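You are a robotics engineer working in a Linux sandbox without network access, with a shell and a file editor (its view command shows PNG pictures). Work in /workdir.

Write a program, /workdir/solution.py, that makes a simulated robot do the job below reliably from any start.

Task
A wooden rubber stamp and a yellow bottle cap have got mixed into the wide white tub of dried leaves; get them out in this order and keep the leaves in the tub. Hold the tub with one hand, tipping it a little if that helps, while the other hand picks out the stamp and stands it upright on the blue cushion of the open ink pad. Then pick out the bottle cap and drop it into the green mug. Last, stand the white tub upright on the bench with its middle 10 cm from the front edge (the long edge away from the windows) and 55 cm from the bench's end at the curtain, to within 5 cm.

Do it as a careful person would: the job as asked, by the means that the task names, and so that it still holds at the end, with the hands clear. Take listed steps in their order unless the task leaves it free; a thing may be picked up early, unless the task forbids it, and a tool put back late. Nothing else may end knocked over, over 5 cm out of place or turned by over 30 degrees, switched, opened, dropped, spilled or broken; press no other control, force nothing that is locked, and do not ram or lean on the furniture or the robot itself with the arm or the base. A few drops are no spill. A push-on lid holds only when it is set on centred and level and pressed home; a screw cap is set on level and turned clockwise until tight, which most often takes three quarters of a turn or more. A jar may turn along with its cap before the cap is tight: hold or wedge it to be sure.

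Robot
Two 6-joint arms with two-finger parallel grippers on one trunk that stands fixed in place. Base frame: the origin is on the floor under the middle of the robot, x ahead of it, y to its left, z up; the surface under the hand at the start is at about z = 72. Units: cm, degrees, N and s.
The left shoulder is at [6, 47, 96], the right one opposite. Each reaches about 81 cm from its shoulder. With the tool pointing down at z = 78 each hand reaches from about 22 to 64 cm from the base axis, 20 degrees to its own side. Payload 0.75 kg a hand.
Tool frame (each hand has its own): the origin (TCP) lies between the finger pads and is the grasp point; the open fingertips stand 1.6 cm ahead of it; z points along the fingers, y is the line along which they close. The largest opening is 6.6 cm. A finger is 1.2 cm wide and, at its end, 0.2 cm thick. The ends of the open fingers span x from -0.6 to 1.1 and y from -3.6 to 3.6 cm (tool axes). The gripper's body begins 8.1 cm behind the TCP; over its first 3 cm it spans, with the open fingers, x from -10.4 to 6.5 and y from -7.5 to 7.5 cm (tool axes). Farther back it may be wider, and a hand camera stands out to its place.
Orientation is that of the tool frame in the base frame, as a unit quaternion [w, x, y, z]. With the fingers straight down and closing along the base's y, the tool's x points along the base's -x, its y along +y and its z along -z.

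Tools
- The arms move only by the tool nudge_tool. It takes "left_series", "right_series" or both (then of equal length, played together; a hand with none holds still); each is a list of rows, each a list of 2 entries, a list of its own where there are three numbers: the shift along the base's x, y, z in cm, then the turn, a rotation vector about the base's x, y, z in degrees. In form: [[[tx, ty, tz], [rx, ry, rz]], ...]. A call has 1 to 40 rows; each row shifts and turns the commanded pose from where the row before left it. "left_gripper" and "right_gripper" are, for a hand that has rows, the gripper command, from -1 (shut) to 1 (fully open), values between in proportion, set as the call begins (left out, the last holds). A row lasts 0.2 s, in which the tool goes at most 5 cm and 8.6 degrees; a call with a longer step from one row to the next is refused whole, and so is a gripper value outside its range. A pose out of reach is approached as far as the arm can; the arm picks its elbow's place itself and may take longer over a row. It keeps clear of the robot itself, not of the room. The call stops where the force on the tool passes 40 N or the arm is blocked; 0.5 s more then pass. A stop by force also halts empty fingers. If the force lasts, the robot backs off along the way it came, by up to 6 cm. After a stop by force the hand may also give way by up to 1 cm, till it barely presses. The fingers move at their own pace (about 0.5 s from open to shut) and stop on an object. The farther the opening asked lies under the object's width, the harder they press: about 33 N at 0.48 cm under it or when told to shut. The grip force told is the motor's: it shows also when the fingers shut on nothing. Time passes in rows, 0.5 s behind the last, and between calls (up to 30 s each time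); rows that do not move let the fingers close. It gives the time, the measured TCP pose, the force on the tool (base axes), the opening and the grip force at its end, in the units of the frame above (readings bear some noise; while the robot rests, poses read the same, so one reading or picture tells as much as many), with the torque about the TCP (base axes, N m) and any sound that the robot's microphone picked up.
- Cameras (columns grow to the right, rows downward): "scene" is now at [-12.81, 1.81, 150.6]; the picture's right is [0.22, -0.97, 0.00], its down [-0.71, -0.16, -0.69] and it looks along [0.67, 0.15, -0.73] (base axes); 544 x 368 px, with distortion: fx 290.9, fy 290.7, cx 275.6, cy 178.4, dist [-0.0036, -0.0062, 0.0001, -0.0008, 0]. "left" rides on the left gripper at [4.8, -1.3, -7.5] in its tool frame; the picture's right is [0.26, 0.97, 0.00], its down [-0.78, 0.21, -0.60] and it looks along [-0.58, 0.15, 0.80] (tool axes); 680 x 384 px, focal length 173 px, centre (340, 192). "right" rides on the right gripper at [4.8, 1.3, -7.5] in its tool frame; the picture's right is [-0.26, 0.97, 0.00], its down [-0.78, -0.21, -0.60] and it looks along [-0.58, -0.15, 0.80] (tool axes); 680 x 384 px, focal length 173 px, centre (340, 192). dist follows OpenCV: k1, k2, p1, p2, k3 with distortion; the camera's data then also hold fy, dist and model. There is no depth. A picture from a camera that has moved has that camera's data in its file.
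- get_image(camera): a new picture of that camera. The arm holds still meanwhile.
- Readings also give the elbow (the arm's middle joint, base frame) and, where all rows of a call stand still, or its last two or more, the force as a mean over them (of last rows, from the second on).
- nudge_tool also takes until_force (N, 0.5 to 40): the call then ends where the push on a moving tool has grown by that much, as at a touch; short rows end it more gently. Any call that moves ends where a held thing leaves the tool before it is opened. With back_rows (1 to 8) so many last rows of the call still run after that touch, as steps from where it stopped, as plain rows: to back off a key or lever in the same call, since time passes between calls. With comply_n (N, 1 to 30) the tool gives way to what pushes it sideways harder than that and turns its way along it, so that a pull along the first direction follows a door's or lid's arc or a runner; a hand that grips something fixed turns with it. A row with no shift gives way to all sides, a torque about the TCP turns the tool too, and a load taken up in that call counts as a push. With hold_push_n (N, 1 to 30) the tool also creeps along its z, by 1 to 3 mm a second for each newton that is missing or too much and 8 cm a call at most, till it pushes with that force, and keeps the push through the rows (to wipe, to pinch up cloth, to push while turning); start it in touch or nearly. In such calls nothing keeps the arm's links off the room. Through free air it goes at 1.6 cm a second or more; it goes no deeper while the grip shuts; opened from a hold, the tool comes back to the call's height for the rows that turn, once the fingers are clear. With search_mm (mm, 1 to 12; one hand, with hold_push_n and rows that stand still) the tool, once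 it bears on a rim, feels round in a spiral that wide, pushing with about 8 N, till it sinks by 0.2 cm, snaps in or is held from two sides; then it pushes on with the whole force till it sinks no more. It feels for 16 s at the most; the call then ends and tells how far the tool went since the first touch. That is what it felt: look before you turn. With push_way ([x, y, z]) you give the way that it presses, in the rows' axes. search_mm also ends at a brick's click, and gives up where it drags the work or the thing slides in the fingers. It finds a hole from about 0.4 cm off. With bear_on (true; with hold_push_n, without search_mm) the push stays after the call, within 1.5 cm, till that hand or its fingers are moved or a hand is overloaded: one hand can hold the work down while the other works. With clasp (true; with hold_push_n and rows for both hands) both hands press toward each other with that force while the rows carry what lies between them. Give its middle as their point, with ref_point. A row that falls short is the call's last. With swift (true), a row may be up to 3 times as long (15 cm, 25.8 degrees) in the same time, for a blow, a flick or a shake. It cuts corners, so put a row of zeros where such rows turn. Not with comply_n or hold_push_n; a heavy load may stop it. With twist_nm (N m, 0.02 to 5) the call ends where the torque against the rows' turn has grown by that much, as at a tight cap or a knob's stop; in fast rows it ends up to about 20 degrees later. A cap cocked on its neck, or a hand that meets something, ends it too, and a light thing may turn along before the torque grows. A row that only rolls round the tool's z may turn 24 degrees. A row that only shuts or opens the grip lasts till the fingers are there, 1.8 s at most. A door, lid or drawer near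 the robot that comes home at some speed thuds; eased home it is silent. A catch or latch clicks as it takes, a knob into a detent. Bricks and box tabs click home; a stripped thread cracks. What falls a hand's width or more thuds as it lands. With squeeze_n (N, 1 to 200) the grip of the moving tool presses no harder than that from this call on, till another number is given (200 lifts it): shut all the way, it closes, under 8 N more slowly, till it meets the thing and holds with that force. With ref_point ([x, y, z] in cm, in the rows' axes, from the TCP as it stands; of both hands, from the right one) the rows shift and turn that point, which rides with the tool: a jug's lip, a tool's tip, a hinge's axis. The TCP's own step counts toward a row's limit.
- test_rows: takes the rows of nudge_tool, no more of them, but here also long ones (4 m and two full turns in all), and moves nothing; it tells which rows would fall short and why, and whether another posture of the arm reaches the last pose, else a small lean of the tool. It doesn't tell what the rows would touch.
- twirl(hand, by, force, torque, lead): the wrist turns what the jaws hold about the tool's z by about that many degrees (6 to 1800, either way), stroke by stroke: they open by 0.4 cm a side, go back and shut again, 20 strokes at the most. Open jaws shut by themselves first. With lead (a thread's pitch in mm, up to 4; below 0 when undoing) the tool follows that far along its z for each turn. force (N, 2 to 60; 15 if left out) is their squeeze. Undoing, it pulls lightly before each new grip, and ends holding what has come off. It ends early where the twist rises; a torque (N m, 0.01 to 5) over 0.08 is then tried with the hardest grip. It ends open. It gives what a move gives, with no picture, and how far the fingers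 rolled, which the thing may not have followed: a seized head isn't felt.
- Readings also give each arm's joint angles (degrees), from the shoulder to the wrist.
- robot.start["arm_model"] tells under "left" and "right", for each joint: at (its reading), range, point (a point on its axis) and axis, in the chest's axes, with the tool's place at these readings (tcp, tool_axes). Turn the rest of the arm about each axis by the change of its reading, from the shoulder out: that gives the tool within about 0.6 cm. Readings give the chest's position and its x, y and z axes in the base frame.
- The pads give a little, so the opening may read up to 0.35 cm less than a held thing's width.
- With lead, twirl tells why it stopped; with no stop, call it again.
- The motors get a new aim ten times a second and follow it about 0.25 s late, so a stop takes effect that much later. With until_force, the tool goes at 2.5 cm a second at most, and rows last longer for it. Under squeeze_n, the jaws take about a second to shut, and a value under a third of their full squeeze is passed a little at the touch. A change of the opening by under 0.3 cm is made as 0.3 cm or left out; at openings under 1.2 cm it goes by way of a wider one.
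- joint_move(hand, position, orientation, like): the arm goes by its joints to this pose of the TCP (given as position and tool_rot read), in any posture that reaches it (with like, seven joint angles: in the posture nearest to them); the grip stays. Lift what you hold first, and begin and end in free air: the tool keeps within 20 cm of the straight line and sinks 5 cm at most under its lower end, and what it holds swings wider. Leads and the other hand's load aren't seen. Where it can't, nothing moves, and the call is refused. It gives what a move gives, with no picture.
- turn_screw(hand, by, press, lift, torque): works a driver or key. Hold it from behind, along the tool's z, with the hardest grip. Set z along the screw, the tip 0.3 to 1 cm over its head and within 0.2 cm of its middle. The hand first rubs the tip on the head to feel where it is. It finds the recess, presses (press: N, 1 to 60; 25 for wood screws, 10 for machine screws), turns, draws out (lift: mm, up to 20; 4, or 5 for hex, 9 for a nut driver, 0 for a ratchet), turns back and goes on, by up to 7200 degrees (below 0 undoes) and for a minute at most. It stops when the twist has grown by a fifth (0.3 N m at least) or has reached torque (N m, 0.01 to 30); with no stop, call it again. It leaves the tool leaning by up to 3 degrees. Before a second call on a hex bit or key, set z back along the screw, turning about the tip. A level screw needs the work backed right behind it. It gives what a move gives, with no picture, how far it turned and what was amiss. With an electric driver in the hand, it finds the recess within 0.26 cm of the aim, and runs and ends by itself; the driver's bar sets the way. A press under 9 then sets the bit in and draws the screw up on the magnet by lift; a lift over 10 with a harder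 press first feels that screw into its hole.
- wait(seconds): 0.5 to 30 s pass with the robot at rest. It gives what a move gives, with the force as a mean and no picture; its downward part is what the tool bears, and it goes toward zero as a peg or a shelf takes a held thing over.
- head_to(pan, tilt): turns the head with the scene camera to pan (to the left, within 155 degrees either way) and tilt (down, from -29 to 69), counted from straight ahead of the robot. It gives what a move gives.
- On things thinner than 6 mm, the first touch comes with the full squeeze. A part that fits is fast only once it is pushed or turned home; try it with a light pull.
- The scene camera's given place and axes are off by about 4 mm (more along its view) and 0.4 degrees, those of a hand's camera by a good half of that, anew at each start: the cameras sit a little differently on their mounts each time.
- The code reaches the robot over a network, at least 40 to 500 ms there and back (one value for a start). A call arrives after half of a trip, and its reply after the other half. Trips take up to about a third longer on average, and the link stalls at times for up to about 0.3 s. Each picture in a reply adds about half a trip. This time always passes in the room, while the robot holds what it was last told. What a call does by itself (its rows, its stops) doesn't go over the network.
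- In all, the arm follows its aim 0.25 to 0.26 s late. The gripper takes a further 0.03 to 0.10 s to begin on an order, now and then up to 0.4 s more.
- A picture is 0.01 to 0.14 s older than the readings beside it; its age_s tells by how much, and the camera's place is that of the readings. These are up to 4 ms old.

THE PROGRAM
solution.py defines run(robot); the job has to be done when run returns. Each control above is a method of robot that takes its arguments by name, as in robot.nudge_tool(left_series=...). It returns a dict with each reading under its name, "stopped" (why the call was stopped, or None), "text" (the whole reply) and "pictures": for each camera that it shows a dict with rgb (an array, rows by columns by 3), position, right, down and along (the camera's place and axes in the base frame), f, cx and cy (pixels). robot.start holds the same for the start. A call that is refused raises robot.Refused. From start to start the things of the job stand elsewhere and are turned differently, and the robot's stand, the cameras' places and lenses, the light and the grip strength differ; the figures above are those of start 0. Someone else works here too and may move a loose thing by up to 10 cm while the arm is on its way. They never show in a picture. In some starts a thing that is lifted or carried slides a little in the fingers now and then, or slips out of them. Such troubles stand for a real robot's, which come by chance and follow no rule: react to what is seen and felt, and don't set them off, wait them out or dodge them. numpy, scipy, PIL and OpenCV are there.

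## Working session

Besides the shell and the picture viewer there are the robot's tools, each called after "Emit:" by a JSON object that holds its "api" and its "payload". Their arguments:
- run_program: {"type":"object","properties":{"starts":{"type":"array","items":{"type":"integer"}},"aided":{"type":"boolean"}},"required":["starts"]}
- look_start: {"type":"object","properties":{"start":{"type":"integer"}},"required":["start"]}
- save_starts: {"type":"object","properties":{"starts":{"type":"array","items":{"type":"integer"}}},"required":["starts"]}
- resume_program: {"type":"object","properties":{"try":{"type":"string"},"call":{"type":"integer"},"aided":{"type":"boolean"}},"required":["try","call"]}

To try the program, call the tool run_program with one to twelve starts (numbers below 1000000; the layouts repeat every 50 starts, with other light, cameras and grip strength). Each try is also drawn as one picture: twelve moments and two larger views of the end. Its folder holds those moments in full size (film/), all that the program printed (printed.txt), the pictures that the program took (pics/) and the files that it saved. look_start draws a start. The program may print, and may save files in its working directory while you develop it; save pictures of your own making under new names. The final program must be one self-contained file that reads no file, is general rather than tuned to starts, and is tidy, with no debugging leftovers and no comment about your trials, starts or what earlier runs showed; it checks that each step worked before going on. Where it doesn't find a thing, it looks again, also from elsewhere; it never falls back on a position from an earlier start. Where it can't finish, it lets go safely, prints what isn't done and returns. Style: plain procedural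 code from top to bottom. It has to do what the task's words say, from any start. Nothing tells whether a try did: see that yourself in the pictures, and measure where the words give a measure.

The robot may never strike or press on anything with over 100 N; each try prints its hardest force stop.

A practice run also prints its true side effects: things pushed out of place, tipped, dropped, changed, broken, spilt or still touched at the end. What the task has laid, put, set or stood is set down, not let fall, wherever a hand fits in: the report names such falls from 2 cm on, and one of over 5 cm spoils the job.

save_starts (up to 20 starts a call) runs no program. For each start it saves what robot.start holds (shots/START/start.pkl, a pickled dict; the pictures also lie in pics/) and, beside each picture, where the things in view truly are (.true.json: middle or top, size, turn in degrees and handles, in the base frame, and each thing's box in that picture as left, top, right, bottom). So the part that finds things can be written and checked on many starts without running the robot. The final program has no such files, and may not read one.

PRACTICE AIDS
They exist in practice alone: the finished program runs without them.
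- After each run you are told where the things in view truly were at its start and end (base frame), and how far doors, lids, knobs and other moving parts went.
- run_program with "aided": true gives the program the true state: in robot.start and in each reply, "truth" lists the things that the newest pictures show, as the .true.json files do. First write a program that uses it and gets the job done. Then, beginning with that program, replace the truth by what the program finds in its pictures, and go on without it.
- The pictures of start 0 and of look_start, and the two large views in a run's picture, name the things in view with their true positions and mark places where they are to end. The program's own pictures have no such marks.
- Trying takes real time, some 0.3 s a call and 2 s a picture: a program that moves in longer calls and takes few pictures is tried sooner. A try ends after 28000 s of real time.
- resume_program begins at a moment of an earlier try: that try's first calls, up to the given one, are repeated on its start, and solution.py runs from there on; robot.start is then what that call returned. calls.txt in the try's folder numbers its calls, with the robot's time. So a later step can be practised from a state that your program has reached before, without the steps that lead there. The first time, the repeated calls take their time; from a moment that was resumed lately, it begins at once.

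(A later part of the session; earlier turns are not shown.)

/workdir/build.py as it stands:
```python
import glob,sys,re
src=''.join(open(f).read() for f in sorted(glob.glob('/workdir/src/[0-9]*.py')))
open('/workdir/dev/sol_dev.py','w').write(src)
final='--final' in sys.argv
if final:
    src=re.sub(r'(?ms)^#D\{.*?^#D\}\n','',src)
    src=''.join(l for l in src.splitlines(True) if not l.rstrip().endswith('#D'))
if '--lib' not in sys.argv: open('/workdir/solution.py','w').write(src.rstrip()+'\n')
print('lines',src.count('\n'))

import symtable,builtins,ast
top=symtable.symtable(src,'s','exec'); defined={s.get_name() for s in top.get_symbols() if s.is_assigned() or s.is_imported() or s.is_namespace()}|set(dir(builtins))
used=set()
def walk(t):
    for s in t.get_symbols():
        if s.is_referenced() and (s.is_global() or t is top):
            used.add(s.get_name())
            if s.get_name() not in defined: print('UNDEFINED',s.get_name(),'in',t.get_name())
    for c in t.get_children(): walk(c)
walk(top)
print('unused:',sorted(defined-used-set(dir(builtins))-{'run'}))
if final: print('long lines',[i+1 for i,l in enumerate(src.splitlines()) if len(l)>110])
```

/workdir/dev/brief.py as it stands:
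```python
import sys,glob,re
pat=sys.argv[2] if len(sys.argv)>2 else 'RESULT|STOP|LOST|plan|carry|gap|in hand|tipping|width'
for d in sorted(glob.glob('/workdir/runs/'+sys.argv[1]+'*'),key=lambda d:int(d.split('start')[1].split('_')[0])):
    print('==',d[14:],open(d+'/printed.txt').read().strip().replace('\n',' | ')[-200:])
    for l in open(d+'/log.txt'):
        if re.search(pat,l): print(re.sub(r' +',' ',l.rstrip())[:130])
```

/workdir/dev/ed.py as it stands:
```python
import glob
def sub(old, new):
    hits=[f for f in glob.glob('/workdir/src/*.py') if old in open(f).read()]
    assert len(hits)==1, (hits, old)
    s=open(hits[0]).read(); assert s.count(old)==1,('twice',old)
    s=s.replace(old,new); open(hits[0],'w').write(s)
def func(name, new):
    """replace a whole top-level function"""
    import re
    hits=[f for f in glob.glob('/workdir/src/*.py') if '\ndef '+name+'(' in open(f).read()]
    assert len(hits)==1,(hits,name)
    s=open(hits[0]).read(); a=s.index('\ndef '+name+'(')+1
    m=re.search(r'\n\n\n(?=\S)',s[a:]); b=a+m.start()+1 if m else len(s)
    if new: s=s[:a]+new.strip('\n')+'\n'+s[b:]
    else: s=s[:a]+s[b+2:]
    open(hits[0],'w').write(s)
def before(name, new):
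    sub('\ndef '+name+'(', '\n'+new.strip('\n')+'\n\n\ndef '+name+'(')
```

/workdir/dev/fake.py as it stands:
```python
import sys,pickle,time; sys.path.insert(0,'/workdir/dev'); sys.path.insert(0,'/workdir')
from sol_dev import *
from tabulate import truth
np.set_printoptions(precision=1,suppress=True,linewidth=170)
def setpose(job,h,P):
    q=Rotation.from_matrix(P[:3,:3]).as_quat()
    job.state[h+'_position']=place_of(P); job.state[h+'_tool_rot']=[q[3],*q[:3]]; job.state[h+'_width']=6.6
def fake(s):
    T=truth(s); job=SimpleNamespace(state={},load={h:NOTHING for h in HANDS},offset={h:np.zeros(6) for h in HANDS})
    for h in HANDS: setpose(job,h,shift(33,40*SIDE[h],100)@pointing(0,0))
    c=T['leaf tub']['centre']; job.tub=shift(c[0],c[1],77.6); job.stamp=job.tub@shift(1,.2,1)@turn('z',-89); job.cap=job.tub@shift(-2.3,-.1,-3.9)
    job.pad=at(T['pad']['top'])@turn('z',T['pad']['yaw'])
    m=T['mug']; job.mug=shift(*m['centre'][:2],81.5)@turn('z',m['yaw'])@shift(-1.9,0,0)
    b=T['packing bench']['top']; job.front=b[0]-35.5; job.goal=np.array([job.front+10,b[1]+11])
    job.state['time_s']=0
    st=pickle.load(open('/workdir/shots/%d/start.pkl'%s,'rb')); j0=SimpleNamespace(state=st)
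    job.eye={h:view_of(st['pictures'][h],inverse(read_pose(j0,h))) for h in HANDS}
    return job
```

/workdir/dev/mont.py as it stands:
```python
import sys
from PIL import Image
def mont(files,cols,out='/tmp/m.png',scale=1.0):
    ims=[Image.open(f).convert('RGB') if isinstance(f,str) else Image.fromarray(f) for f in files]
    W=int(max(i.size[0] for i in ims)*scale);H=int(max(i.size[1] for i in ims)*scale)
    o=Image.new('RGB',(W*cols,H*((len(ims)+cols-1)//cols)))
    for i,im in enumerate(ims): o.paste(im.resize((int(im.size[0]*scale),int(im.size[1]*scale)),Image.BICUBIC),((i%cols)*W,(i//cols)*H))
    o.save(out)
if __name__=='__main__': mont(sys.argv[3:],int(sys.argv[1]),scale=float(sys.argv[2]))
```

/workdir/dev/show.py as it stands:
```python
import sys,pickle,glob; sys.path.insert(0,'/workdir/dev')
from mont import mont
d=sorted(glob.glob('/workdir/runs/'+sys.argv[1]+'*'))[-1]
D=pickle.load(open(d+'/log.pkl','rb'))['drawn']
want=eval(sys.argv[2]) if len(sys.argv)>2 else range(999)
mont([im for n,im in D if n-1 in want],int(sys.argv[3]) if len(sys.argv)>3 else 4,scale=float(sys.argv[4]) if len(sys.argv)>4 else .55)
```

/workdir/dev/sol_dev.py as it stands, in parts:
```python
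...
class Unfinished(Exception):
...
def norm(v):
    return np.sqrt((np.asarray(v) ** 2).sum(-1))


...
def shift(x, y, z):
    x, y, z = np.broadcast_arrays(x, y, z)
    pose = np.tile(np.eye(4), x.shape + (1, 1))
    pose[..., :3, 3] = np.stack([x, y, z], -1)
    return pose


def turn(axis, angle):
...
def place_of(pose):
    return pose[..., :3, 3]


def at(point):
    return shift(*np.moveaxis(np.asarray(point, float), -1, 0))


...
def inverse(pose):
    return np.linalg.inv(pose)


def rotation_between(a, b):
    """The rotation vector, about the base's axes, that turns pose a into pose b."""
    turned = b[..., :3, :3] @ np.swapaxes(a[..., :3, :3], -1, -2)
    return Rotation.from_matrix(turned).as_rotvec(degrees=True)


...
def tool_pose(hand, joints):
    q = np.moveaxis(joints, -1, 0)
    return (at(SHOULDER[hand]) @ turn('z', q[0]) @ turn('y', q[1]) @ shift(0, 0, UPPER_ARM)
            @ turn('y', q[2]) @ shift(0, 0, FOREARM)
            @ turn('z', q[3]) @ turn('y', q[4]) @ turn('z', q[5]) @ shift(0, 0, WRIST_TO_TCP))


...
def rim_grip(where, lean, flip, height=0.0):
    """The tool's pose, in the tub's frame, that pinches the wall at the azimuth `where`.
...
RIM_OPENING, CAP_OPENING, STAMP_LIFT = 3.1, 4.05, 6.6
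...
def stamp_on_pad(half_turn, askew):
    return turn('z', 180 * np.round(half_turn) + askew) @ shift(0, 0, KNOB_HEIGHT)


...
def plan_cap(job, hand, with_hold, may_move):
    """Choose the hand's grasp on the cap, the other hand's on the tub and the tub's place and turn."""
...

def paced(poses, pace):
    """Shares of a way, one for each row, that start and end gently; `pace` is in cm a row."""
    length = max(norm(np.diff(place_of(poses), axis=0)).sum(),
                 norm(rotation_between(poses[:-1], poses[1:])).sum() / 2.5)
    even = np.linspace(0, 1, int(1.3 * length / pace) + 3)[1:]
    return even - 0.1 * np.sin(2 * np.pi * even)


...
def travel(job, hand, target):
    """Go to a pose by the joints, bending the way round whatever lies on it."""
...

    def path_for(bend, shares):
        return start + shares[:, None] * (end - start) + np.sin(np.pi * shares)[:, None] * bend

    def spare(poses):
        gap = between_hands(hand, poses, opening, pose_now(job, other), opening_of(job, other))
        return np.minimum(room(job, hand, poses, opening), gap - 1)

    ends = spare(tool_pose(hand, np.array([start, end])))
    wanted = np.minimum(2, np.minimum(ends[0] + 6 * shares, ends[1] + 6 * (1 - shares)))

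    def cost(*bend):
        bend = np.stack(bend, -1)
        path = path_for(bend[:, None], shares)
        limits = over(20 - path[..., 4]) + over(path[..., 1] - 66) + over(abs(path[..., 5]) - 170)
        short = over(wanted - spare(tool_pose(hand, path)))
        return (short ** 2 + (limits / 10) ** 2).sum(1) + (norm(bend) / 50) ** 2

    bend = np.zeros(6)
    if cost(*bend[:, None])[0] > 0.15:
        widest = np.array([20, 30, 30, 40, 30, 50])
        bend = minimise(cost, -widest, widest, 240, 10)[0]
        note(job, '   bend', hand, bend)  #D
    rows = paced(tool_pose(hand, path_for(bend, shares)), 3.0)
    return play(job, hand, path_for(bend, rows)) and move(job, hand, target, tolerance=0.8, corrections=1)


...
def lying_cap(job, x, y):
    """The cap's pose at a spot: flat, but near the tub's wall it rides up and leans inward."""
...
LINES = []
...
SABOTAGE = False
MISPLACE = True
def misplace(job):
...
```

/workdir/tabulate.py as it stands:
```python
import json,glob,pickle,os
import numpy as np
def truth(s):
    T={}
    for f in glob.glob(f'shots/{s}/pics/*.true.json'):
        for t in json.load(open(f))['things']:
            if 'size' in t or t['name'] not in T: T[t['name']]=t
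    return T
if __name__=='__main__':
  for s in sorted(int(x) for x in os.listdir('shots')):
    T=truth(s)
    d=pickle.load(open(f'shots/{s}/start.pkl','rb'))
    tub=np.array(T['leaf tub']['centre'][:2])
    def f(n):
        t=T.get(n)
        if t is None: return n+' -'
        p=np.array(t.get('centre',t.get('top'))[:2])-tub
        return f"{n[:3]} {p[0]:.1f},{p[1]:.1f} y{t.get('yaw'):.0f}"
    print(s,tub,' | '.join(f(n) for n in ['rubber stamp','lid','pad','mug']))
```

```bash
cd /workdir; python dev/brief.py 048 "RESULT stamp|STOP|LOST|BLOCK|plan |stamp up|refit stamp" | cut -c1-190; echo; grep -B12 -A14 STOPPED runs/048_start43/log.txt | cut -c1-200
```

```text
== 048_start10 Done: the stamp is on the cushion, the cap in the mug and the tub at its place. | time 445.0 pictures 61
 29.0 stamp up [40.6 -3.64 78.6] -89.5 share 0.95 score 829.8 | fallen [41.1 -3.70 79.0] 10.0 0.78 803.7
 29.0 RESULT stamp [21.7 8.38 5.20] -26.9 0.00
 29.0 plan stamp True 2.18 [11.3 33.7 35.5 0.00 0.30 0.99 -2.27 -146.9 -50.2 0.60 0.00 0.00]
 29.0 plan moved stamp 1.00 [-51.3 28.9 -11.2 0.00 0.30 0.12 -0.54 -162.1 -46.2 0.97 -5.44 7.24]
 87.3 stamp up [35.1 4.17 78.6] -79.0 share 0.73 score 557.0 | fallen [35.0 4.31 79.1] 10.1 0.63 529.9
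 87.3 RESULT stamp [12.2 7.08 5.20] -16.3 0.00
 87.3 plan stamp True 0.45 [-59.8 37.0 2.29 0.00 0.30 0.02 -2.16 -102.3 40.0 0.83 0.00 0.00]
127.6 refit stamp [-0.22 -0.15 -0.01] share 0.61
127.6 replan stamp 0.20 [-58.0 38.3 4.08 0.00 0.30 0.14 -2.39 -150.4 34.8 0.39 0.00 0.00]
132.3 refit stamp [-0.02 -0.03 -0.01] share 0.54
183.4 stamp up [22.3 13.3 79.6] -61.3 share 0.84 score 621.5 | fallen [20.6 10.3 75.4] 109.4 0.82 566.2
183.4 RESULT stamp [-2.26 -0.11 6.20] 1.91 0.00
183.4 plan stamp False 0.04 [-84.6 29.1 0.83 0.00 0.30 0.12 0.03 -171.6 21.5 0.35 0.00 0.00]
189.6 refit stamp [-0.16 0.15 -0.05] share 0.72
189.6 replan stamp 0.01 [-93.8 29.7 -0.56 0.00 0.30 0.13 0.01 -229.2 -9.82 0.63 0.00 0.00]
192.1 refit stamp [-0.08 -0.12 -0.11] share 0.69
220.3 stamp up [23.7 11.8 79.6] -62.9 share 0.91 score 683.6 | fallen [24.7 12.1 80.0] 24.8 0.84 585.5
220.3 RESULT stamp [-0.09 0.37 6.20] 0.14 0.00
238.1 plan cap True 20.1 [-40.0 22.2 0.90 0.14 -37.1 51.6 0.47 0.00 0.00 0.00]
238.1 plan moved cap 0.40 [7.22 21.1 0.86 0.00 -14.6 -56.5 0.08 1.90 -7.90 -79.0]
295.8 plan cap True 0.14 [-0.00 22.3 0.65 0.00 -20.0 -57.4 0.19 0.00 0.00 0.00]
334.5 replan cap 0.34 [-4.69 21.3 0.65 0.03 73.2 7.32 0.46 0.00 0.00 0.00]
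439.8 stamp up [23.6 12.0 79.6] -61.4 share 0.88 score 639.7 | fallen [24.0 12.8 80.5] 19.1 0.83 556.4
439.8 RESULT stamp [-0.16 0.47 6.20] 1.60 0.00
== 048_start11 Done: the stamp is on the cushion, the cap in the mug and the tub at its place. | time 340.0 pictures 54
 16.2 stamp up [40.6 6.37 78.6] -88.7 share 0.96 score 816.7 | fallen [41.2 6.34 78.9] 10.0 0.78 787.0
 16.2 RESULT stamp [-32.2 -6.04 5.20] 12.0 0.00
 16.2 plan stamp True 0.75 [-35.6 36.4 0.80 0.00 0.30 0.68 0.67 -163.0 -43.6 0.29 0.00 0.00]
 49.7 refit stamp [0.03 -0.06 -0.02] share 0.66
 49.7 replan stamp 0.53 [-36.9 36.4 -0.28 0.00 0.30 0.89 0.33 -125.6 5.55 0.96 0.00 0.00]
 53.8 refit stamp [-0.04 -0.04 -0.00] share 0.63
100.5 stamp up [40.6 41.5 79.6] 79.9 share 0.81 score 653.0 | fallen [41.2 41.1 80.3] 10.0 0.80 564.9
100.5 RESULT stamp [2.67 0.24 6.20] 0.55 0.00
100.5 plan stamp False 0.02 [141.4 29.3 -1.03 0.00 0.30 0.35 -0.01 -135.3 -6.29 0.38 0.00 0.00]
105.0 refit stamp [0.04 -0.31 0.01] share 0.82
105.0 replan stamp 0.01 [141.6 30.5 -0.98 0.00 0.30 0.30 -0.04 -125.2 -31.8 0.53 0.00 0.00]
107.1 refit stamp [-0.03 0.01 0.14] share 0.81
129.7 stamp up [39.9 38.6 79.6] 81.1 share 0.83 score 644.9 | fallen [37.0 36.6 75.3] 109.9 0.82 566.8
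129.7 RESULT stamp [-0.33 0.46 6.20] 1.51 0.00
144.6 plan cap True 10.8 [2.48 26.9 0.88 -0.13 -38.8 -55.0 0.47 0.00 0.00 0.00]
144.6 plan moved cap 0.22 [0.01 22.6 0.77 -0.02 -18.9 -55.5 0.21 -3.09 -5.77 -28.4]
202.3 plan cap True 0.32 [11.7 18.6 0.61 -0.01 -8.90 -54.8 0.43 0.00 0.00 0.00]
240.9 replan cap 0.12 [10.9 18.1 0.66 -0.01 -30.0 8.30 0.64 0.00 0.00 0.00]
336.2 stamp up [40.1 39.1 79.6] 83.6 share 0.79 score 472.8 | fallen [39.9 39.4 80.1] 10.0 0.75 416.5
336.2 RESULT stamp [-0.22 0.43 6.20] 3.01 0.00
== 048_start25 Done: the stamp is on the cushion, the cap in the mug and the tub at its place. | time 430.3 pictures 54
 21.0 stamp up [46.2 6.70 78.6] -87.4 share 0.97 score 832.1 | fallen [46.7 6.82 79.2] 10.0 0.80 814.3
 21.0 RESULT stamp [-29.5 8.37 5.20] -3.04 0.00
 21.0 plan stamp True 0.93 [-15.0 33.5 17.4 0.00 0.30 0.57 0.57 -83.6 39.7 0.18 0.00 0.00]
 69.0 refit stamp [-0.14 -0.01 0.05] share 0.73
 69.0 replan stamp 0.46 [-17.1 33.0 16.6 0.00 0.30 0.79 0.05 -117.8 -4.36 0.27 0.00 0.00]
 71.7 refit stamp [0.04 0.03 -0.00] share 0.73
131.9 stamp up [52.4 32.8 79.6] -84.4 share 0.84 score 749.5 | fallen [51.3 30.1 77.0] 93.6 0.84 678.6
131.9 RESULT stamp [-3.02 -0.22 6.20] -1.77 0.00
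131.9 plan stamp False 0.02 [-43.4 29.2 0.62 0.00 0.30 0.69 -0.01 -106.0 -53.1 0.79 0.00 0.00]
137.5 refit stamp [-0.15 0.08 0.03] share 0.86
137.5 replan stamp 0.01 [-44.5 29.9 -0.14 0.00 0.30 0.90 0.00 -73.9 26.7 0.42 0.00 0.00]
141.8 refit stamp [-0.03 0.01 0.10] share 0.85
173.9 stamp up [51.9 35.6 79.6] -83.4 share 0.86 score 756.8 | fallen [48.9 33.4 75.2] 108.6 0.85 657.3
173.9 RESULT stamp [-0.12 -0.14 6.20] -0.52 0.00
193.7 plan cap True 123.4 [-40.0 6.01 0.94 -0.50 -30.3 53.6 0.31 0.00 0.00 0.00]
193.7 plan moved cap 0.65 [7.86 21.2 0.89 0.06 -13.4 -54.7 0.04 -10.6 -10.2 -90.6]
267.1 plan cap True 0.47 [-4.83 20.0 0.81 -0.02 -23.5 -56.0 0.14 0.00 0.00 0.00]
309.6 replan cap 0.07 [-0.32 21.6 0.99 0.01 -135.6 5.24 0.59 0.00 0.00 0.00]
423.0 stamp up [51.8 36.1 79.6] -83.7 share 0.85 score 573.0 | fallen [52.2 36.0 80.2] 10.1 0.84 495.4
423.0 RESULT stamp [-0.04 -0.31 6.20] 1.02 0.00
== 048_start43 Done: the stamp is on the cushion, the cap in the mug and the tub at its place. | time 588.8 pictures 67
 33.3 stamp up [50.0 -3.88 78.6] -89.5 share 0.97 score 908.5 | fallen [50.6 -3.56 79.3] 10.2 0.82 938.7
 33.3 RESULT stamp [1.71 -27.7 5.20] -79.4 0.00
 33.3 plan stamp True 6.30 [18.9 43.2 15.9 0.00 0.30 0.35 2.33 -143.6 -37.2 0.36 0.00 0.00]
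 33.3 plan moved stamp 0.84 [-36.3 23.9 16.3 0.00 0.30 0.03 -0.94 -100.1 45.6 0.20 -9.76 8.58]
 96.1 stamp up [40.7 4.68 78.6] 90.0 share 0.76 score 639.6 | fallen [41.7 5.11 79.5] 14.9 0.63 678.6
 96.1 RESULT stamp [-8.92 -20.9 5.20] -79.9 0.00
 96.1 plan stamp True 0.86 [146.8 23.3 19.7 0.00 0.30 0.92 -0.81 -99.8 45.7 0.12 0.00 0.00]
146.1 refit stamp [-0.04 0.14 0.13] share 0.74
146.1 replan stamp 0.53 [146.1 23.1 18.9 0.00 0.30 0.87 -0.61 -233.9 12.1 0.36 0.00 0.00]
148.6 refit stamp [0.02 0.02 0.05] share 0.71
208.1 stamp up [50.8 24.2 79.6] -13.5 share 0.83 score 749.4 | fallen [48.3 21.9 76.1] 99.2 0.84 656.7
208.1 RESULT stamp [-2.46 -0.33 6.20] -1.64 0.00
208.1 plan stamp False 0.02 [-100.9 29.0 -0.15 0.00 0.30 0.02 0.10 -231.2 26.9 0.78 0.00 0.00]
213.3 refit stamp [-0.04 -0.19 -0.00] share 0.83
213.3 replan stamp 0.01 [-100.4 29.8 -0.28 0.00 0.30 0.33 0.05 -254.3 -27.1 0.39 0.00 0.00]
215.8 refit stamp [-0.04 0.09 -0.00] share 0.82
247.6 stamp up [53.6 24.0 79.6] -6.51 share 0.85 score 764.2 | fallen [53.5 23.2 79.8] 10.0 0.79 715.6
247.6 RESULT stamp [0.41 0.02 6.20] 5.57 0.00
264.0 plan cap True 59.6 [-40.0 6.20 0.60 -0.50 -30.5 54.2 0.44 0.00 0.00 0.00]
264.0 plan moved cap 1.02 [7.84 21.5 0.82 0.08 -10.5 -50.0 0.80 -5.06 -2.64 -154.6]
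336.3 plan cap True 0.81 [-6.47 21.8 0.81 -0.12 -23.8 -53.7 0.23 0.00 0.00 0.00]
384.1 replan cap 2.55 [-12.5 20.8 0.95 0.07 66.8 -1.81 0.24 0.00 0.00 0.00]
391.7 STOPPED right stopped in row 4 (right hand): the force on the tool passed its limit at 40 N (the readings are from after the
405.9 plan cap True 1.52 [-12.9 19.7 0.82 0.05 -31.1 -57.0 0.41 0.00 0.00 0.00]
460.2 replan cap 1.26 [-7.51 22.6 0.85 -0.20 109.9 -6.26 0.85 0.00 0.00 0.00]
581.9 stamp up [53.4 23.7 79.6] -8.23 share 0.87 score 767.0 | fallen [53.3 23.0 79.8] 10.0 0.78 694.6
581.9 RESULT stamp [0.43 0.07 6.20] 5.43 0.00
== 048_start45 Done: the stamp is on the cushion, the cap in the mug and the tub at its place. | time 394.2 pictures 57
 17.7 stamp up [45.1 1.40 78.6] -89.4 share 0.97 score 852.9 | fallen [45.7 1.39 79.2] 10.1 0.82 861.6
 17.7 RESULT stamp [-18.2 -12.4 5.20] 41.5 0.00
 17.7 plan stamp True 0.66 [3.05 37.9 13.7 0.00 0.30 0.94 -0.37 -138.3 -31.3 0.64 0.00 0.00]
 55.5 refit stamp [0.00 -0.03 0.02] share 0.76
 55.5 replan stamp 0.47 [1.71 39.0 13.0 0.00 0.30 0.64 0.43 -171.0 -6.46 0.27 0.00 0.00]
 57.8 refit stamp [-0.04 -0.01 0.07] share 0.73
106.7 stamp up [49.9 25.0 79.6] 49.8 share 0.85 score 605.7 | fallen [50.5 25.1 80.6] 10.6 0.83 523.3
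106.7 RESULT stamp [2.71 -0.08 6.20] 1.74 0.00
106.7 plan stamp False 0.02 [174.8 28.8 0.62 0.00 0.30 0.06 -0.01 -170.8 -51.5 0.69 0.00 0.00]
112.2 refit stamp [-0.09 -0.08 0.09] share 0.88
112.2 replan stamp 0.01 [-180.0 30.5 -0.01 0.00 0.30 0.03 -0.01 -267.9 -20.9 0.52 0.00 0.00]
115.9 refit stamp [0.15 0.12 0.13] share 0.87
143.9 stamp up [47.8 22.6 79.6] 48.4 share 0.88 score 654.3 | fallen [45.4 20.5 75.5] 109.1 0.86 587.1
143.9 RESULT stamp [-0.41 -0.11 6.20] 0.24 0.00
160.5 plan cap True 78.2 [36.0 0.00 0.25 -0.50 -32.8 54.3 0.97 0.00 0.00 0.00]
160.5 plan moved cap 0.79 [0.04 23.9 0.65 -0.00 -19.1 -55.2 0.39 -0.35 -8.31 -88.2]
214.1 plan cap True 0.63 [5.23 21.3 0.99 0.05 -14.1 -53.6 0.38 0.00 0.00 0.00]
245.1 plan cap True 0.64 [3.75 21.7 0.80 0.00 -15.7 -54.5 0.31 0.00 0.00 0.00]
284.0 replan cap 0.33 [3.39 22.4 0.95 0.01 -121.4 5.28 0.10 0.00 0.00 0.00]
388.2 stamp up [47.6 23.0 79.6] 49.5 share 0.87 score 659.4 | fallen [47.5 23.7 80.6] 10.0 0.85 582.0
388.2 RESULT stamp [-0.27 -0.17 6.20] 0.84 0.00
== 048_start46 Done: the stamp is on the cushion, the cap in the mug and the tub at its place. | time 617.0 pictures 75
 20.0 stamp up [45.7 0.95 78.6] 89.0 share 0.97 score 861.8 | fallen [46.3 0.97 78.8] 10.0 0.82 847.3
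 20.0 RESULT stamp [-10.3 25.0 5.20] -63.8 0.00
 20.0 plan stamp True 4.14 [-177.1 24.1 40.0 0.00 0.30 0.90 -0.88 -105.7 52.1 0.43 0.00 0.00]
 20.0 plan moved stamp 0.67 [143.4 28.1 15.0 0.00 0.30 0.44 -0.24 -99.9 42.7 0.28 -5.58 4.50]
 91.8 stamp up [39.7 5.71 78.6] -85.2 share 0.70 score 535.5 | fallen [39.3 5.95 79.4] 12.8 0.70 527.0
 91.8 RESULT stamp [-2.79 23.5 5.20] -58.0 0.00
 91.8 plan stamp True 0.42 [-34.6 38.7 3.16 0.00 0.30 0.69 -0.94 -160.7 -39.9 0.03 0.00 0.00]
134.6 refit stamp [-0.10 0.01 0.01] share 0.59
134.6 replan stamp 0.19 [-35.0 38.6 3.13 0.00 0.30 0.85 -0.71 -289.2 48.7 0.35 0.00 0.00]
137.2 refit stamp [0.02 0.18 0.05] share 0.64
193.3 stamp up [51.5 26.3 79.6] -34.7 share 0.94 score 559.7 | fallen [51.4 22.7 75.3] 110.0 0.92 563.6
193.3 RESULT stamp [-3.02 -0.08 6.20] -6.65 0.00
193.3 plan stamp False 0.03 [-67.1 29.3 0.45 0.00 0.30 0.71 -0.04 -276.1 -53.9 0.33 0.00 0.00]
198.6 refit stamp [-0.00 0.03 0.05] share 0.94
198.6 replan stamp 0.01 [-71.7 29.7 -0.29 0.00 0.30 0.64 -0.05 -245.5 -51.1 0.18 0.00 0.00]
202.7 refit stamp [-0.03 0.13 0.15] share 0.94
234.6 stamp up [49.0 27.9 79.6] -28.9 share 0.85 score 737.7 | fallen [48.3 24.3 75.0] 108.3 0.80 658.1
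234.6 RESULT stamp [-0.17 -0.19 6.20] -0.94 0.00
250.4 plan cap True 62.1 [38.4 0.00 0.23 -0.50 -8.48 55.6 0.89 0.00 0.00 0.00]
250.4 plan moved cap 0.97 [0.74 23.9 0.60 0.01 -16.1 -51.1 0.74 1.44 -7.43 156.3]
326.0 plan cap True 5.83 [4.79 16.5 0.89 -0.17 -12.6 -52.1 0.48 0.00 0.00 0.00]
326.0 plan moved cap 3.06 [0.21 20.2 0.76 -0.09 48.0 50.0 0.09 -10.9 7.15 -24.3]
396.1 plan cap True 4.00 [-13.8 17.4 0.76 0.12 36.7 49.1 0.32 0.00 0.00 0.00]
396.1 plan moved cap 3.12 [-1.63 20.3 0.74 -0.03 45.8 52.6 0.30 -0.34 -0.55 -14.8]
450.7 plan cap True 2.27 [-0.16 22.5 0.91 -0.27 45.0 50.6 0.44 0.00 0.00 0.00]
495.3 replan cap 1.59 [0.98 23.1 0.67 -0.09 -114.9 3.34 0.80 0.00 0.00 0.00]
610.3 stamp up [49.2 28.3 79.6] -27.1 share 0.86 score 638.3 | fallen [49.6 29.0 80.0] 21.6 0.80 558.1
610.3 RESULT stamp [-0.17 -0.33 6.20] 0.48 0.00

364.0    fingers left 2.50 -> 2.51 0.00 None
365.5    fingers left 1.85 -> 1.91 0.00 None
366.9    fingers left 1.25 -> 1.29 0.10 None
369.1    fingers left 0 -> 0.49 3.30 None
370.4    fingers left 0 -> 0.40 25.3 None
372.1    fingers right 4.05 -> 4.06 0.00 None
384.1    move right 0 left [0.11 0.15 -0.68] [-0.50 0.43 0.58]
384.1    see right tub pic 43 [0.57 -0.08 0.08] share 0.57
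384.1       learn right err [-0.57 0.08 -0.08 -1.79 -2.21] offs [1.97 -2.16 3.78 -2.37 -4.92 1.53]
384.1    refit cap [-0.14 0.14 0.03] share 0.74
384.1 replan cap 2.55 [-12.5 20.8 0.95 0.07 66.8 -1.81 0.24 0.00 0.00 0.00]
384.1    bend right [-14.9 -5.82 3.72 -1.12 2.73 0.91]
391.7 STOPPED right stopped in row 4 (right hand): the force on the tool passed its limit at 40 N (the readings are from after the stop); the commanded pose is now the measured one [11.1 14.0 -4.50]
393.0    move right 0 left [-0.08 0.22 0.68] [0.48 -0.20 -0.21]
394.4    fingers left 3.10 -> 3.10 0.10 None
396.2    move left 0 left [0.24 0.20 -0.05] [0.02 0.22 0.53]
396.2    bend left [1.52 2.78 -0.19 2.59 -0.07 0.39]
402.8    move left 0 left [-0.13 0.13 -0.14] [0.64 0.81 0.19]
405.9    move right 0 left [-0.21 -0.19 0.10] [-0.31 0.32 -0.36]
405.9    see right tub pic 44 [-0.16 0.10 -0.06] share 0.99
405.9       learn right err [0.16 -0.10 0.06 0.61 0.58] offs [1.88 -2.15 3.52 -2.24 -4.39 1.52]
405.9    cap [35.8 3.25 73.1] from tub [1.14 1.55] share 0.77 score 310.1
405.9 plan cap True 1.52 [-12.9 19.7 0.82 0.05 -31.1 -57.0 0.41 0.00 0.00 0.00]
419.9    move right 0 left [-0.18 -0.01 0.07] [-0.25 0.25 -0.60]
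421.1    fingers left 3.10 -> 3.10 0.10 None
421.1 survey tub [34.2 1.24 77.6] share 0.96
421.1 survey mug [56.1 -27.2 81.5] share 0.77
```

```bash
cd /workdir; for d in runs/04[568]_start* runs/037_start*; do echo -n "$d: "; grep -A1 replan $d/log.txt | grep bend | sed -E 's/^ *[0-9.]+ +bend//' | tr '\n' ';'; echo; done; sed -n '/214.1 plan cap/,/245.1 plan cap/p' runs/048_start45/log.txt | cut -c1-170; grep -nE " 3(8|9)[0-9]\.[0-9] s" runs/048_start43/calls.txt; python dev/show.py 048_start43 "[41,42,43,44,48,49,50,51]" 4 0.6
```

```text
runs/045_start21:  right [-2.90 -2.42 -0.75 -0.83 0.20 -0.43] 0.01;
runs/045_start23:  right [-3.55 -3.83 3.27 1.41 -1.69 1.85] 0.02;
runs/045_start33: 
runs/045_start34:  right [-4.46 -3.19 -2.27 -2.35 0.79 0.38] 0.02;
runs/045_start36:  right [-2.88 -3.22 -0.64 -1.10 0.83 -1.35] 0.01;
runs/045_start83:  right [5.03 -8.63 -1.79 2.25 8.59 -1.55] 0.08;
runs/046_start12:  right [-4.44 -4.79 0.25 0.71 -2.01 0.44] 0.02;
runs/046_start28:  right [-7.01 -7.07 -1.36 -0.49 -1.03 -2.35] 0.04;
runs/046_start31:  right [6.52 -6.17 3.12 -1.97 7.10 1.21] 0.06;
runs/046_start33:  right [-1.84 -7.43 1.86 4.33 7.94 1.84] 0.06;
runs/046_start39:  right [8.73 -9.12 5.81 -0.21 2.84 -2.40] 0.09;
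runs/046_start83:  right [-6.49 -9.68 0.16 -2.56 8.30 -0.22] 0.10;
runs/048_start10:  right [-5.33 -3.67 -2.78 0.40 -1.37 -2.62];
runs/048_start11:  right [9.08 -6.55 -0.21 -1.02 3.99 2.03];
runs/048_start25:  left [-7.96 -8.44 4.58 -0.17 0.58 0.13]; right [-6.74 -7.39 0.26 -0.14 1.65 -0.52];
runs/048_start43:  right [-14.9 -5.82 3.72 -1.12 2.73 0.91]; right [-11.7 -8.43 4.08 -3.99 1.66 2.73];
runs/048_start45:  left [-6.14 -6.78 2.22 -1.21 -3.45 -0.56]; right [-7.60 -6.38 -2.15 0.84 -0.79 -2.28];
runs/048_start46:  left [-5.69 -2.98 1.41 -2.90 2.01 -1.25]; right [-4.68 -5.73 0.09 0.11 2.71 -1.17];
runs/037_start32:  right [-5.84 -2.24 -4.28 -0.39 -4.78 1.33] 0.03;
runs/037_start33: 
runs/037_start34:  right [-4.44 -2.80 -3.19 -0.54 -0.24 0.32] 0.02;
runs/037_start35:  right [-5.87 -4.65 -4.11 1.73 -6.25 2.99] 0.05;
runs/037_start36:  right [-3.65 -4.06 1.57 0.06 -2.97 -0.05] 0.02;
runs/037_start37:  right [-2.84 -4.29 -4.49 -1.33 -0.64 2.65] 0.02;
runs/037_start38:  right [-6.62 -3.35 -1.80 1.48 0.14 -3.87] 0.03;
runs/037_start39:  right [8.33 -10.6 6.71 4.96 7.62 3.02] 0.13;
214.1 plan cap True 0.63 [5.23 21.3 0.99 0.05 -14.1 -53.6 0.38 0.00 0.00 0.00]
221.5    move right 0 left [-0.24 -0.13 0.18] [0.03 0.15 -0.12]
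222.8    fingers left 3.10 -> 3.08 0.20 None
222.8 survey tub [43.4 -6.82 77.6] share 0.97
222.8 survey mug [31.2 -12.7 81.6] share 0.99
222.8 survey pad [47.7 23.3 73.4] share 0.73
222.8    glance tub [-4.95 -1.20 5.00 0.35]
230.4    move left 0 left [-0.09 0.11 -1.04] [1.07 0.43 0.24]
231.6    move left 1 left [-0.03 -0.10 -0.09] [-0.12 0.05 -0.27]
231.6    see left tub pic 33 [-1.73 -1.20 0.71] share 0.29
231.6    see left tub pic 33 [-0.36 -0.77 0.14] share 0.24
239.4    move left 0 left [-0.18 -0.02 -0.17] [-0.19 0.77 0.09]
245.1    move right 0 left [0.18 0.08 -0.10] [0.31 -0.46 0.11]
245.1    see right tub pic 34 [0.01 -0.02 0.02] share 0.87
245.1       learn right err [-0.01 0.02 -0.02 -0.22 -0.48] offs [-0.95 -1.17 1.47 4.98 -1.46 1.86]
245.1    cap [43.4 -4.17 73.1] from tub [-0.09 2.15] share 0.54 score 190.4
245.1 plan cap True 0.64 [3.75 21.7 0.80 0.00 -15.7 -54.5 0.31 0.00 0.00 0.00]
187:187 380.9 s nudge_tool
188:188 382.9 s nudge_tool
189:189 384.1 s nudge_tool
190:190 384.5 s get_image
191:191 390.1 s nudge_tool
192:192 391.7 s nudge_tool
193:193 393.0 s nudge_tool
194:194 394.4 s nudge_tool
195:195 396.2 s nudge_tool
```

View /tmp/m.png

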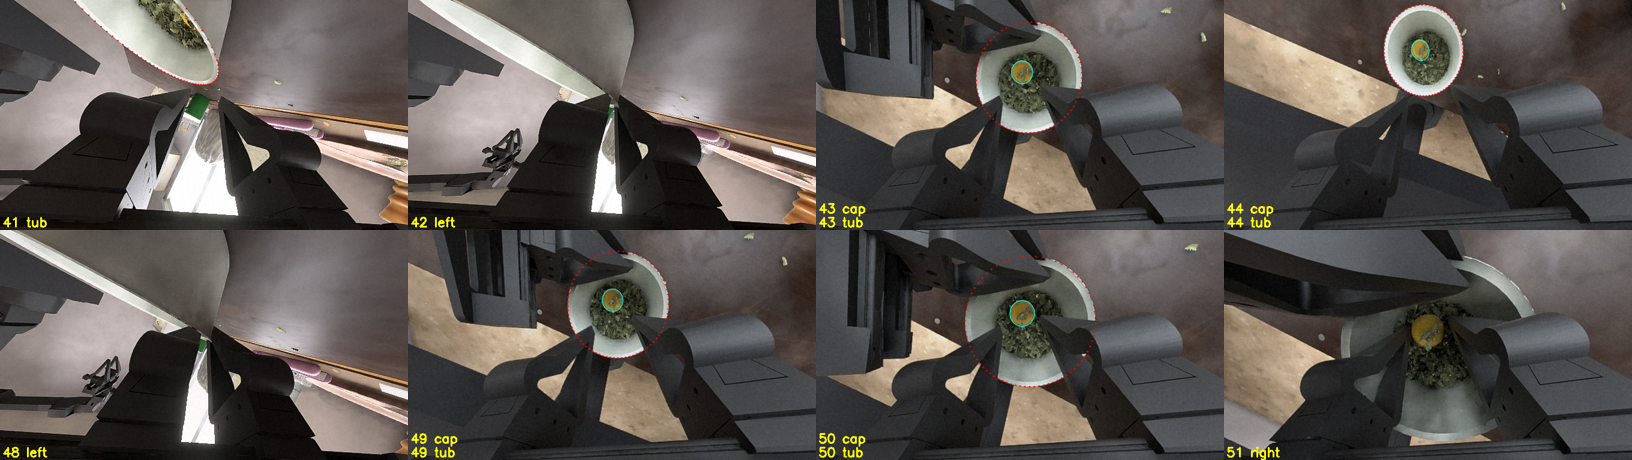

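```bash
cd /workdir; python - <<'E'
import sys; sys.path.insert(0,'/workdir/dev')
from ed import *
sub('''def paced(poses, pace):
    """Shares of a way, one for each row, that start and end gently; `pace` is in cm a row."""
    length = max(norm(np.diff(place_of(poses), axis=0)).sum(),
                 norm(rotation_between(poses[:-1], poses[1:])).sum() / 2.5)
    even = np.linspace(0, 1, int(1.3 * length / pace) + 3)[1:]
''','''def length_of(poses):
    """The length of a way through poses; 2.5 degrees count as 1 cm."""
    return max(norm(np.diff(place_of(poses), axis=0)).sum(),
               norm(rotation_between(poses[:-1], poses[1:])).sum() / 2.5)


def paced(poses, pace):
    """Shares of a way, one for each row, that start and end gently; `pace` is in cm a row."""
    even = np.linspace(0, 1, int(1.3 * length_of(poses) / pace) + 3)[1:]
''')
sub('''    ends = spare(tool_pose(hand, np.array([start, end])))
    wanted = np.minimum(2, np.minimum(ends[0] + 6 * shares, ends[1] + 6 * (1 - shares)))
''','''    ends = tool_pose(hand, np.array([start, end]))
    (first, last), gain = spare(ends), np.clip(0.6 * (length_of(ends) - 6), 0, 6)   # short ways stay straight
    wanted = np.minimum(2, np.minimum(first + gain * shares, last + gain * (1 - shares)))
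''')
sub('''    rows = paced(tool_pose(hand, path_for(bend, shares)), 3.0)
''','''    rows = paced(tool_pose(hand, path_for(bend, shares)), 1.5 + gain / 4)
''')
sub("MISPLACE = True","MISPLACE = False")
E
python build.py --lib; cat > dev/t35.py <<'E'
import sys; sys.path.insert(0,'/workdir/dev')
from fake import *
import sol_dev as S
S.play=lambda job,h,p: print('rows',len(p),end=' ') or True
S.move=lambda *a,**k: True
rng=np.random.default_rng(0)
for s in (33,0,12,31):
    job=fake(s); job.state['left_width']=job.state['right_width']=2.8
    job.stamp=job.pad@stamp_on_pad(0,0)
    for r,a in ((2.3,180),(1.5,90),(3.4,0)):
        c=place_of(job.tub)[:2]+r*np.array([np.cos(np.radians(a)),np.sin(np.radians(a))])
        job.cap=at(place_of(lying_cap(job,*c)))
        q=plan_cap(job,'right',True,True)
        T=q.tub@inverse(job.tub); tk=at(place_of(T@job.cap))@turn('z',q.yaw)@q.grasp; H=q.tub@rim_grip(*q.grip)
        old=job.tub,dict(job.state); job.tub=q.tub; setpose(job,'left',H); job.state['left_width']=.5
        print(s,r,'price %.1f'%q.price,end=': ')
        for dy in (0,12,-25):
            setpose(job,'right',shift(*rng.normal(size=3)*.4)@tk@turn('z',dy)@shift(0,0,-8)); job.state['right_width']=CAP_OPENING
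            n=len(S.LINES); S.travel(job,'right',tk@shift(0,0,-4.5)); print(S.LINES[-1][9:] if len(S.LINES)>n else 'straight',end=' | ')
        print(flush=True); job.tub,job.state=old
E
timeout 500 python dev/t35.py; python dev/show.py 048_start45 "[32,33,35,36,37]" 3 0.7
```

```text
lines 1678
unused: []
33 2.3 price 4.1: rows 5 straight | rows 14 bend right [-5.85 -5.70 1.26 -0.67 -0.79 0.06] | rows 13 bend right [-6.98 -4.33 -1.31 -0.14 -2.00 -1.79] | 
33 1.5 price 1.6: rows 5 straight | rows 6 straight | rows 8 bend right [2.58 -4.49 2.07 -0.86 1.36 7.30] | 
33 3.4 price 1.3: rows 4 straight | rows 6 bend right [-1.08 0.01 0.19 -1.59 0.26 -0.75] | rows 12 bend right [2.08 -10.3 3.06 -4.35 2.50 -3.64] | 
0 2.3 price 0.6: rows 5 straight | rows 11 bend right [-5.47 -1.58 -1.81 0.18 4.13 0.69] | rows 9 bend right [-3.78 -3.84 -0.80 -3.59 0.21 0.01] | 
0 1.5 price 0.4: rows 5 straight | rows 6 straight | rows 9 bend right [-5.66 -1.87 -0.75 -0.40 2.05 0.26] | 
0 3.4 price 0.6: rows 5 straight | rows 6 straight | rows 8 straight | 
12 2.3 price 0.5: rows 5 straight | rows 6 straight | rows 8 straight | 
12 1.5 price 0.4: rows 4 straight | rows 16 bend right [-4.17 -2.92 -6.45 -4.27 1.29 -0.35] | rows 8 bend right [-4.32 -0.54 -2.45 -2.29 0.60 0.85] | 
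12 3.4 price 0.6: rows 5 straight | rows 6 straight | rows 8 bend right [2.47 -2.30 2.44 2.18 -1.97 -0.68] | 
31 2.3 price 1.1: rows 4 straight | rows 7 bend right [-1.89 -0.14 -1.99 -2.41 0.58 -0.50] | rows 8 bend right [-2.55 -1.85 -2.47 -3.74 2.42 -1.82] | 
31 1.5 price 0.8: rows 5 bend right [-1.90 -0.11 -0.15 -0.18 2.02 -0.95] | rows 8 bend right [-1.78 0.43 -2.56 -1.42 -1.13 -0.24] | rows 8 bend right [-2.35 -2.49 -3.33 -4.85 0.96 -0.77] | 
31 3.4 price 0.5: rows 9 bend right [-2.68 -2.02 0.52 -0.58 1.25 -0.83] | rows 7 bend right [-2.18 -0.55 0.58 1.86 2.19 -1.04] | rows 8 bend right [-1.59 -2.17 1.31 -0.85 0.32 -1.91] | 
```

View /tmp/m.png

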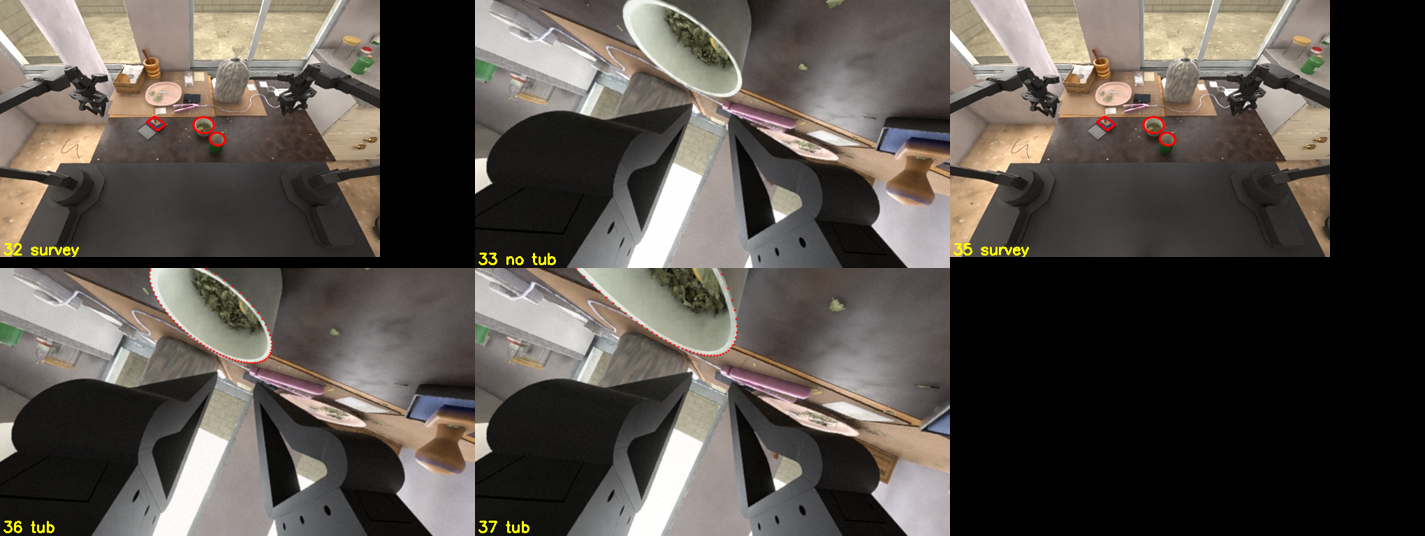

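```bash
cd /workdir && cp -r src dev/src_v10 && grep -n "SABOTAGE =\|MISPLACE =" src/*.py && python build.py --final && wc solution.py && grep -n "misplace\|MISPLACE\|SABOTAGE\|note(\|#D\|open(\|imwrite\|truth" solution.py
```

```text
src/70_debug.py:27:SABOTAGE = False
src/70_debug.py:28:MISPLACE = False
lines 1574
unused: []
long lines []
 1574  9451 72609 solution.py
```

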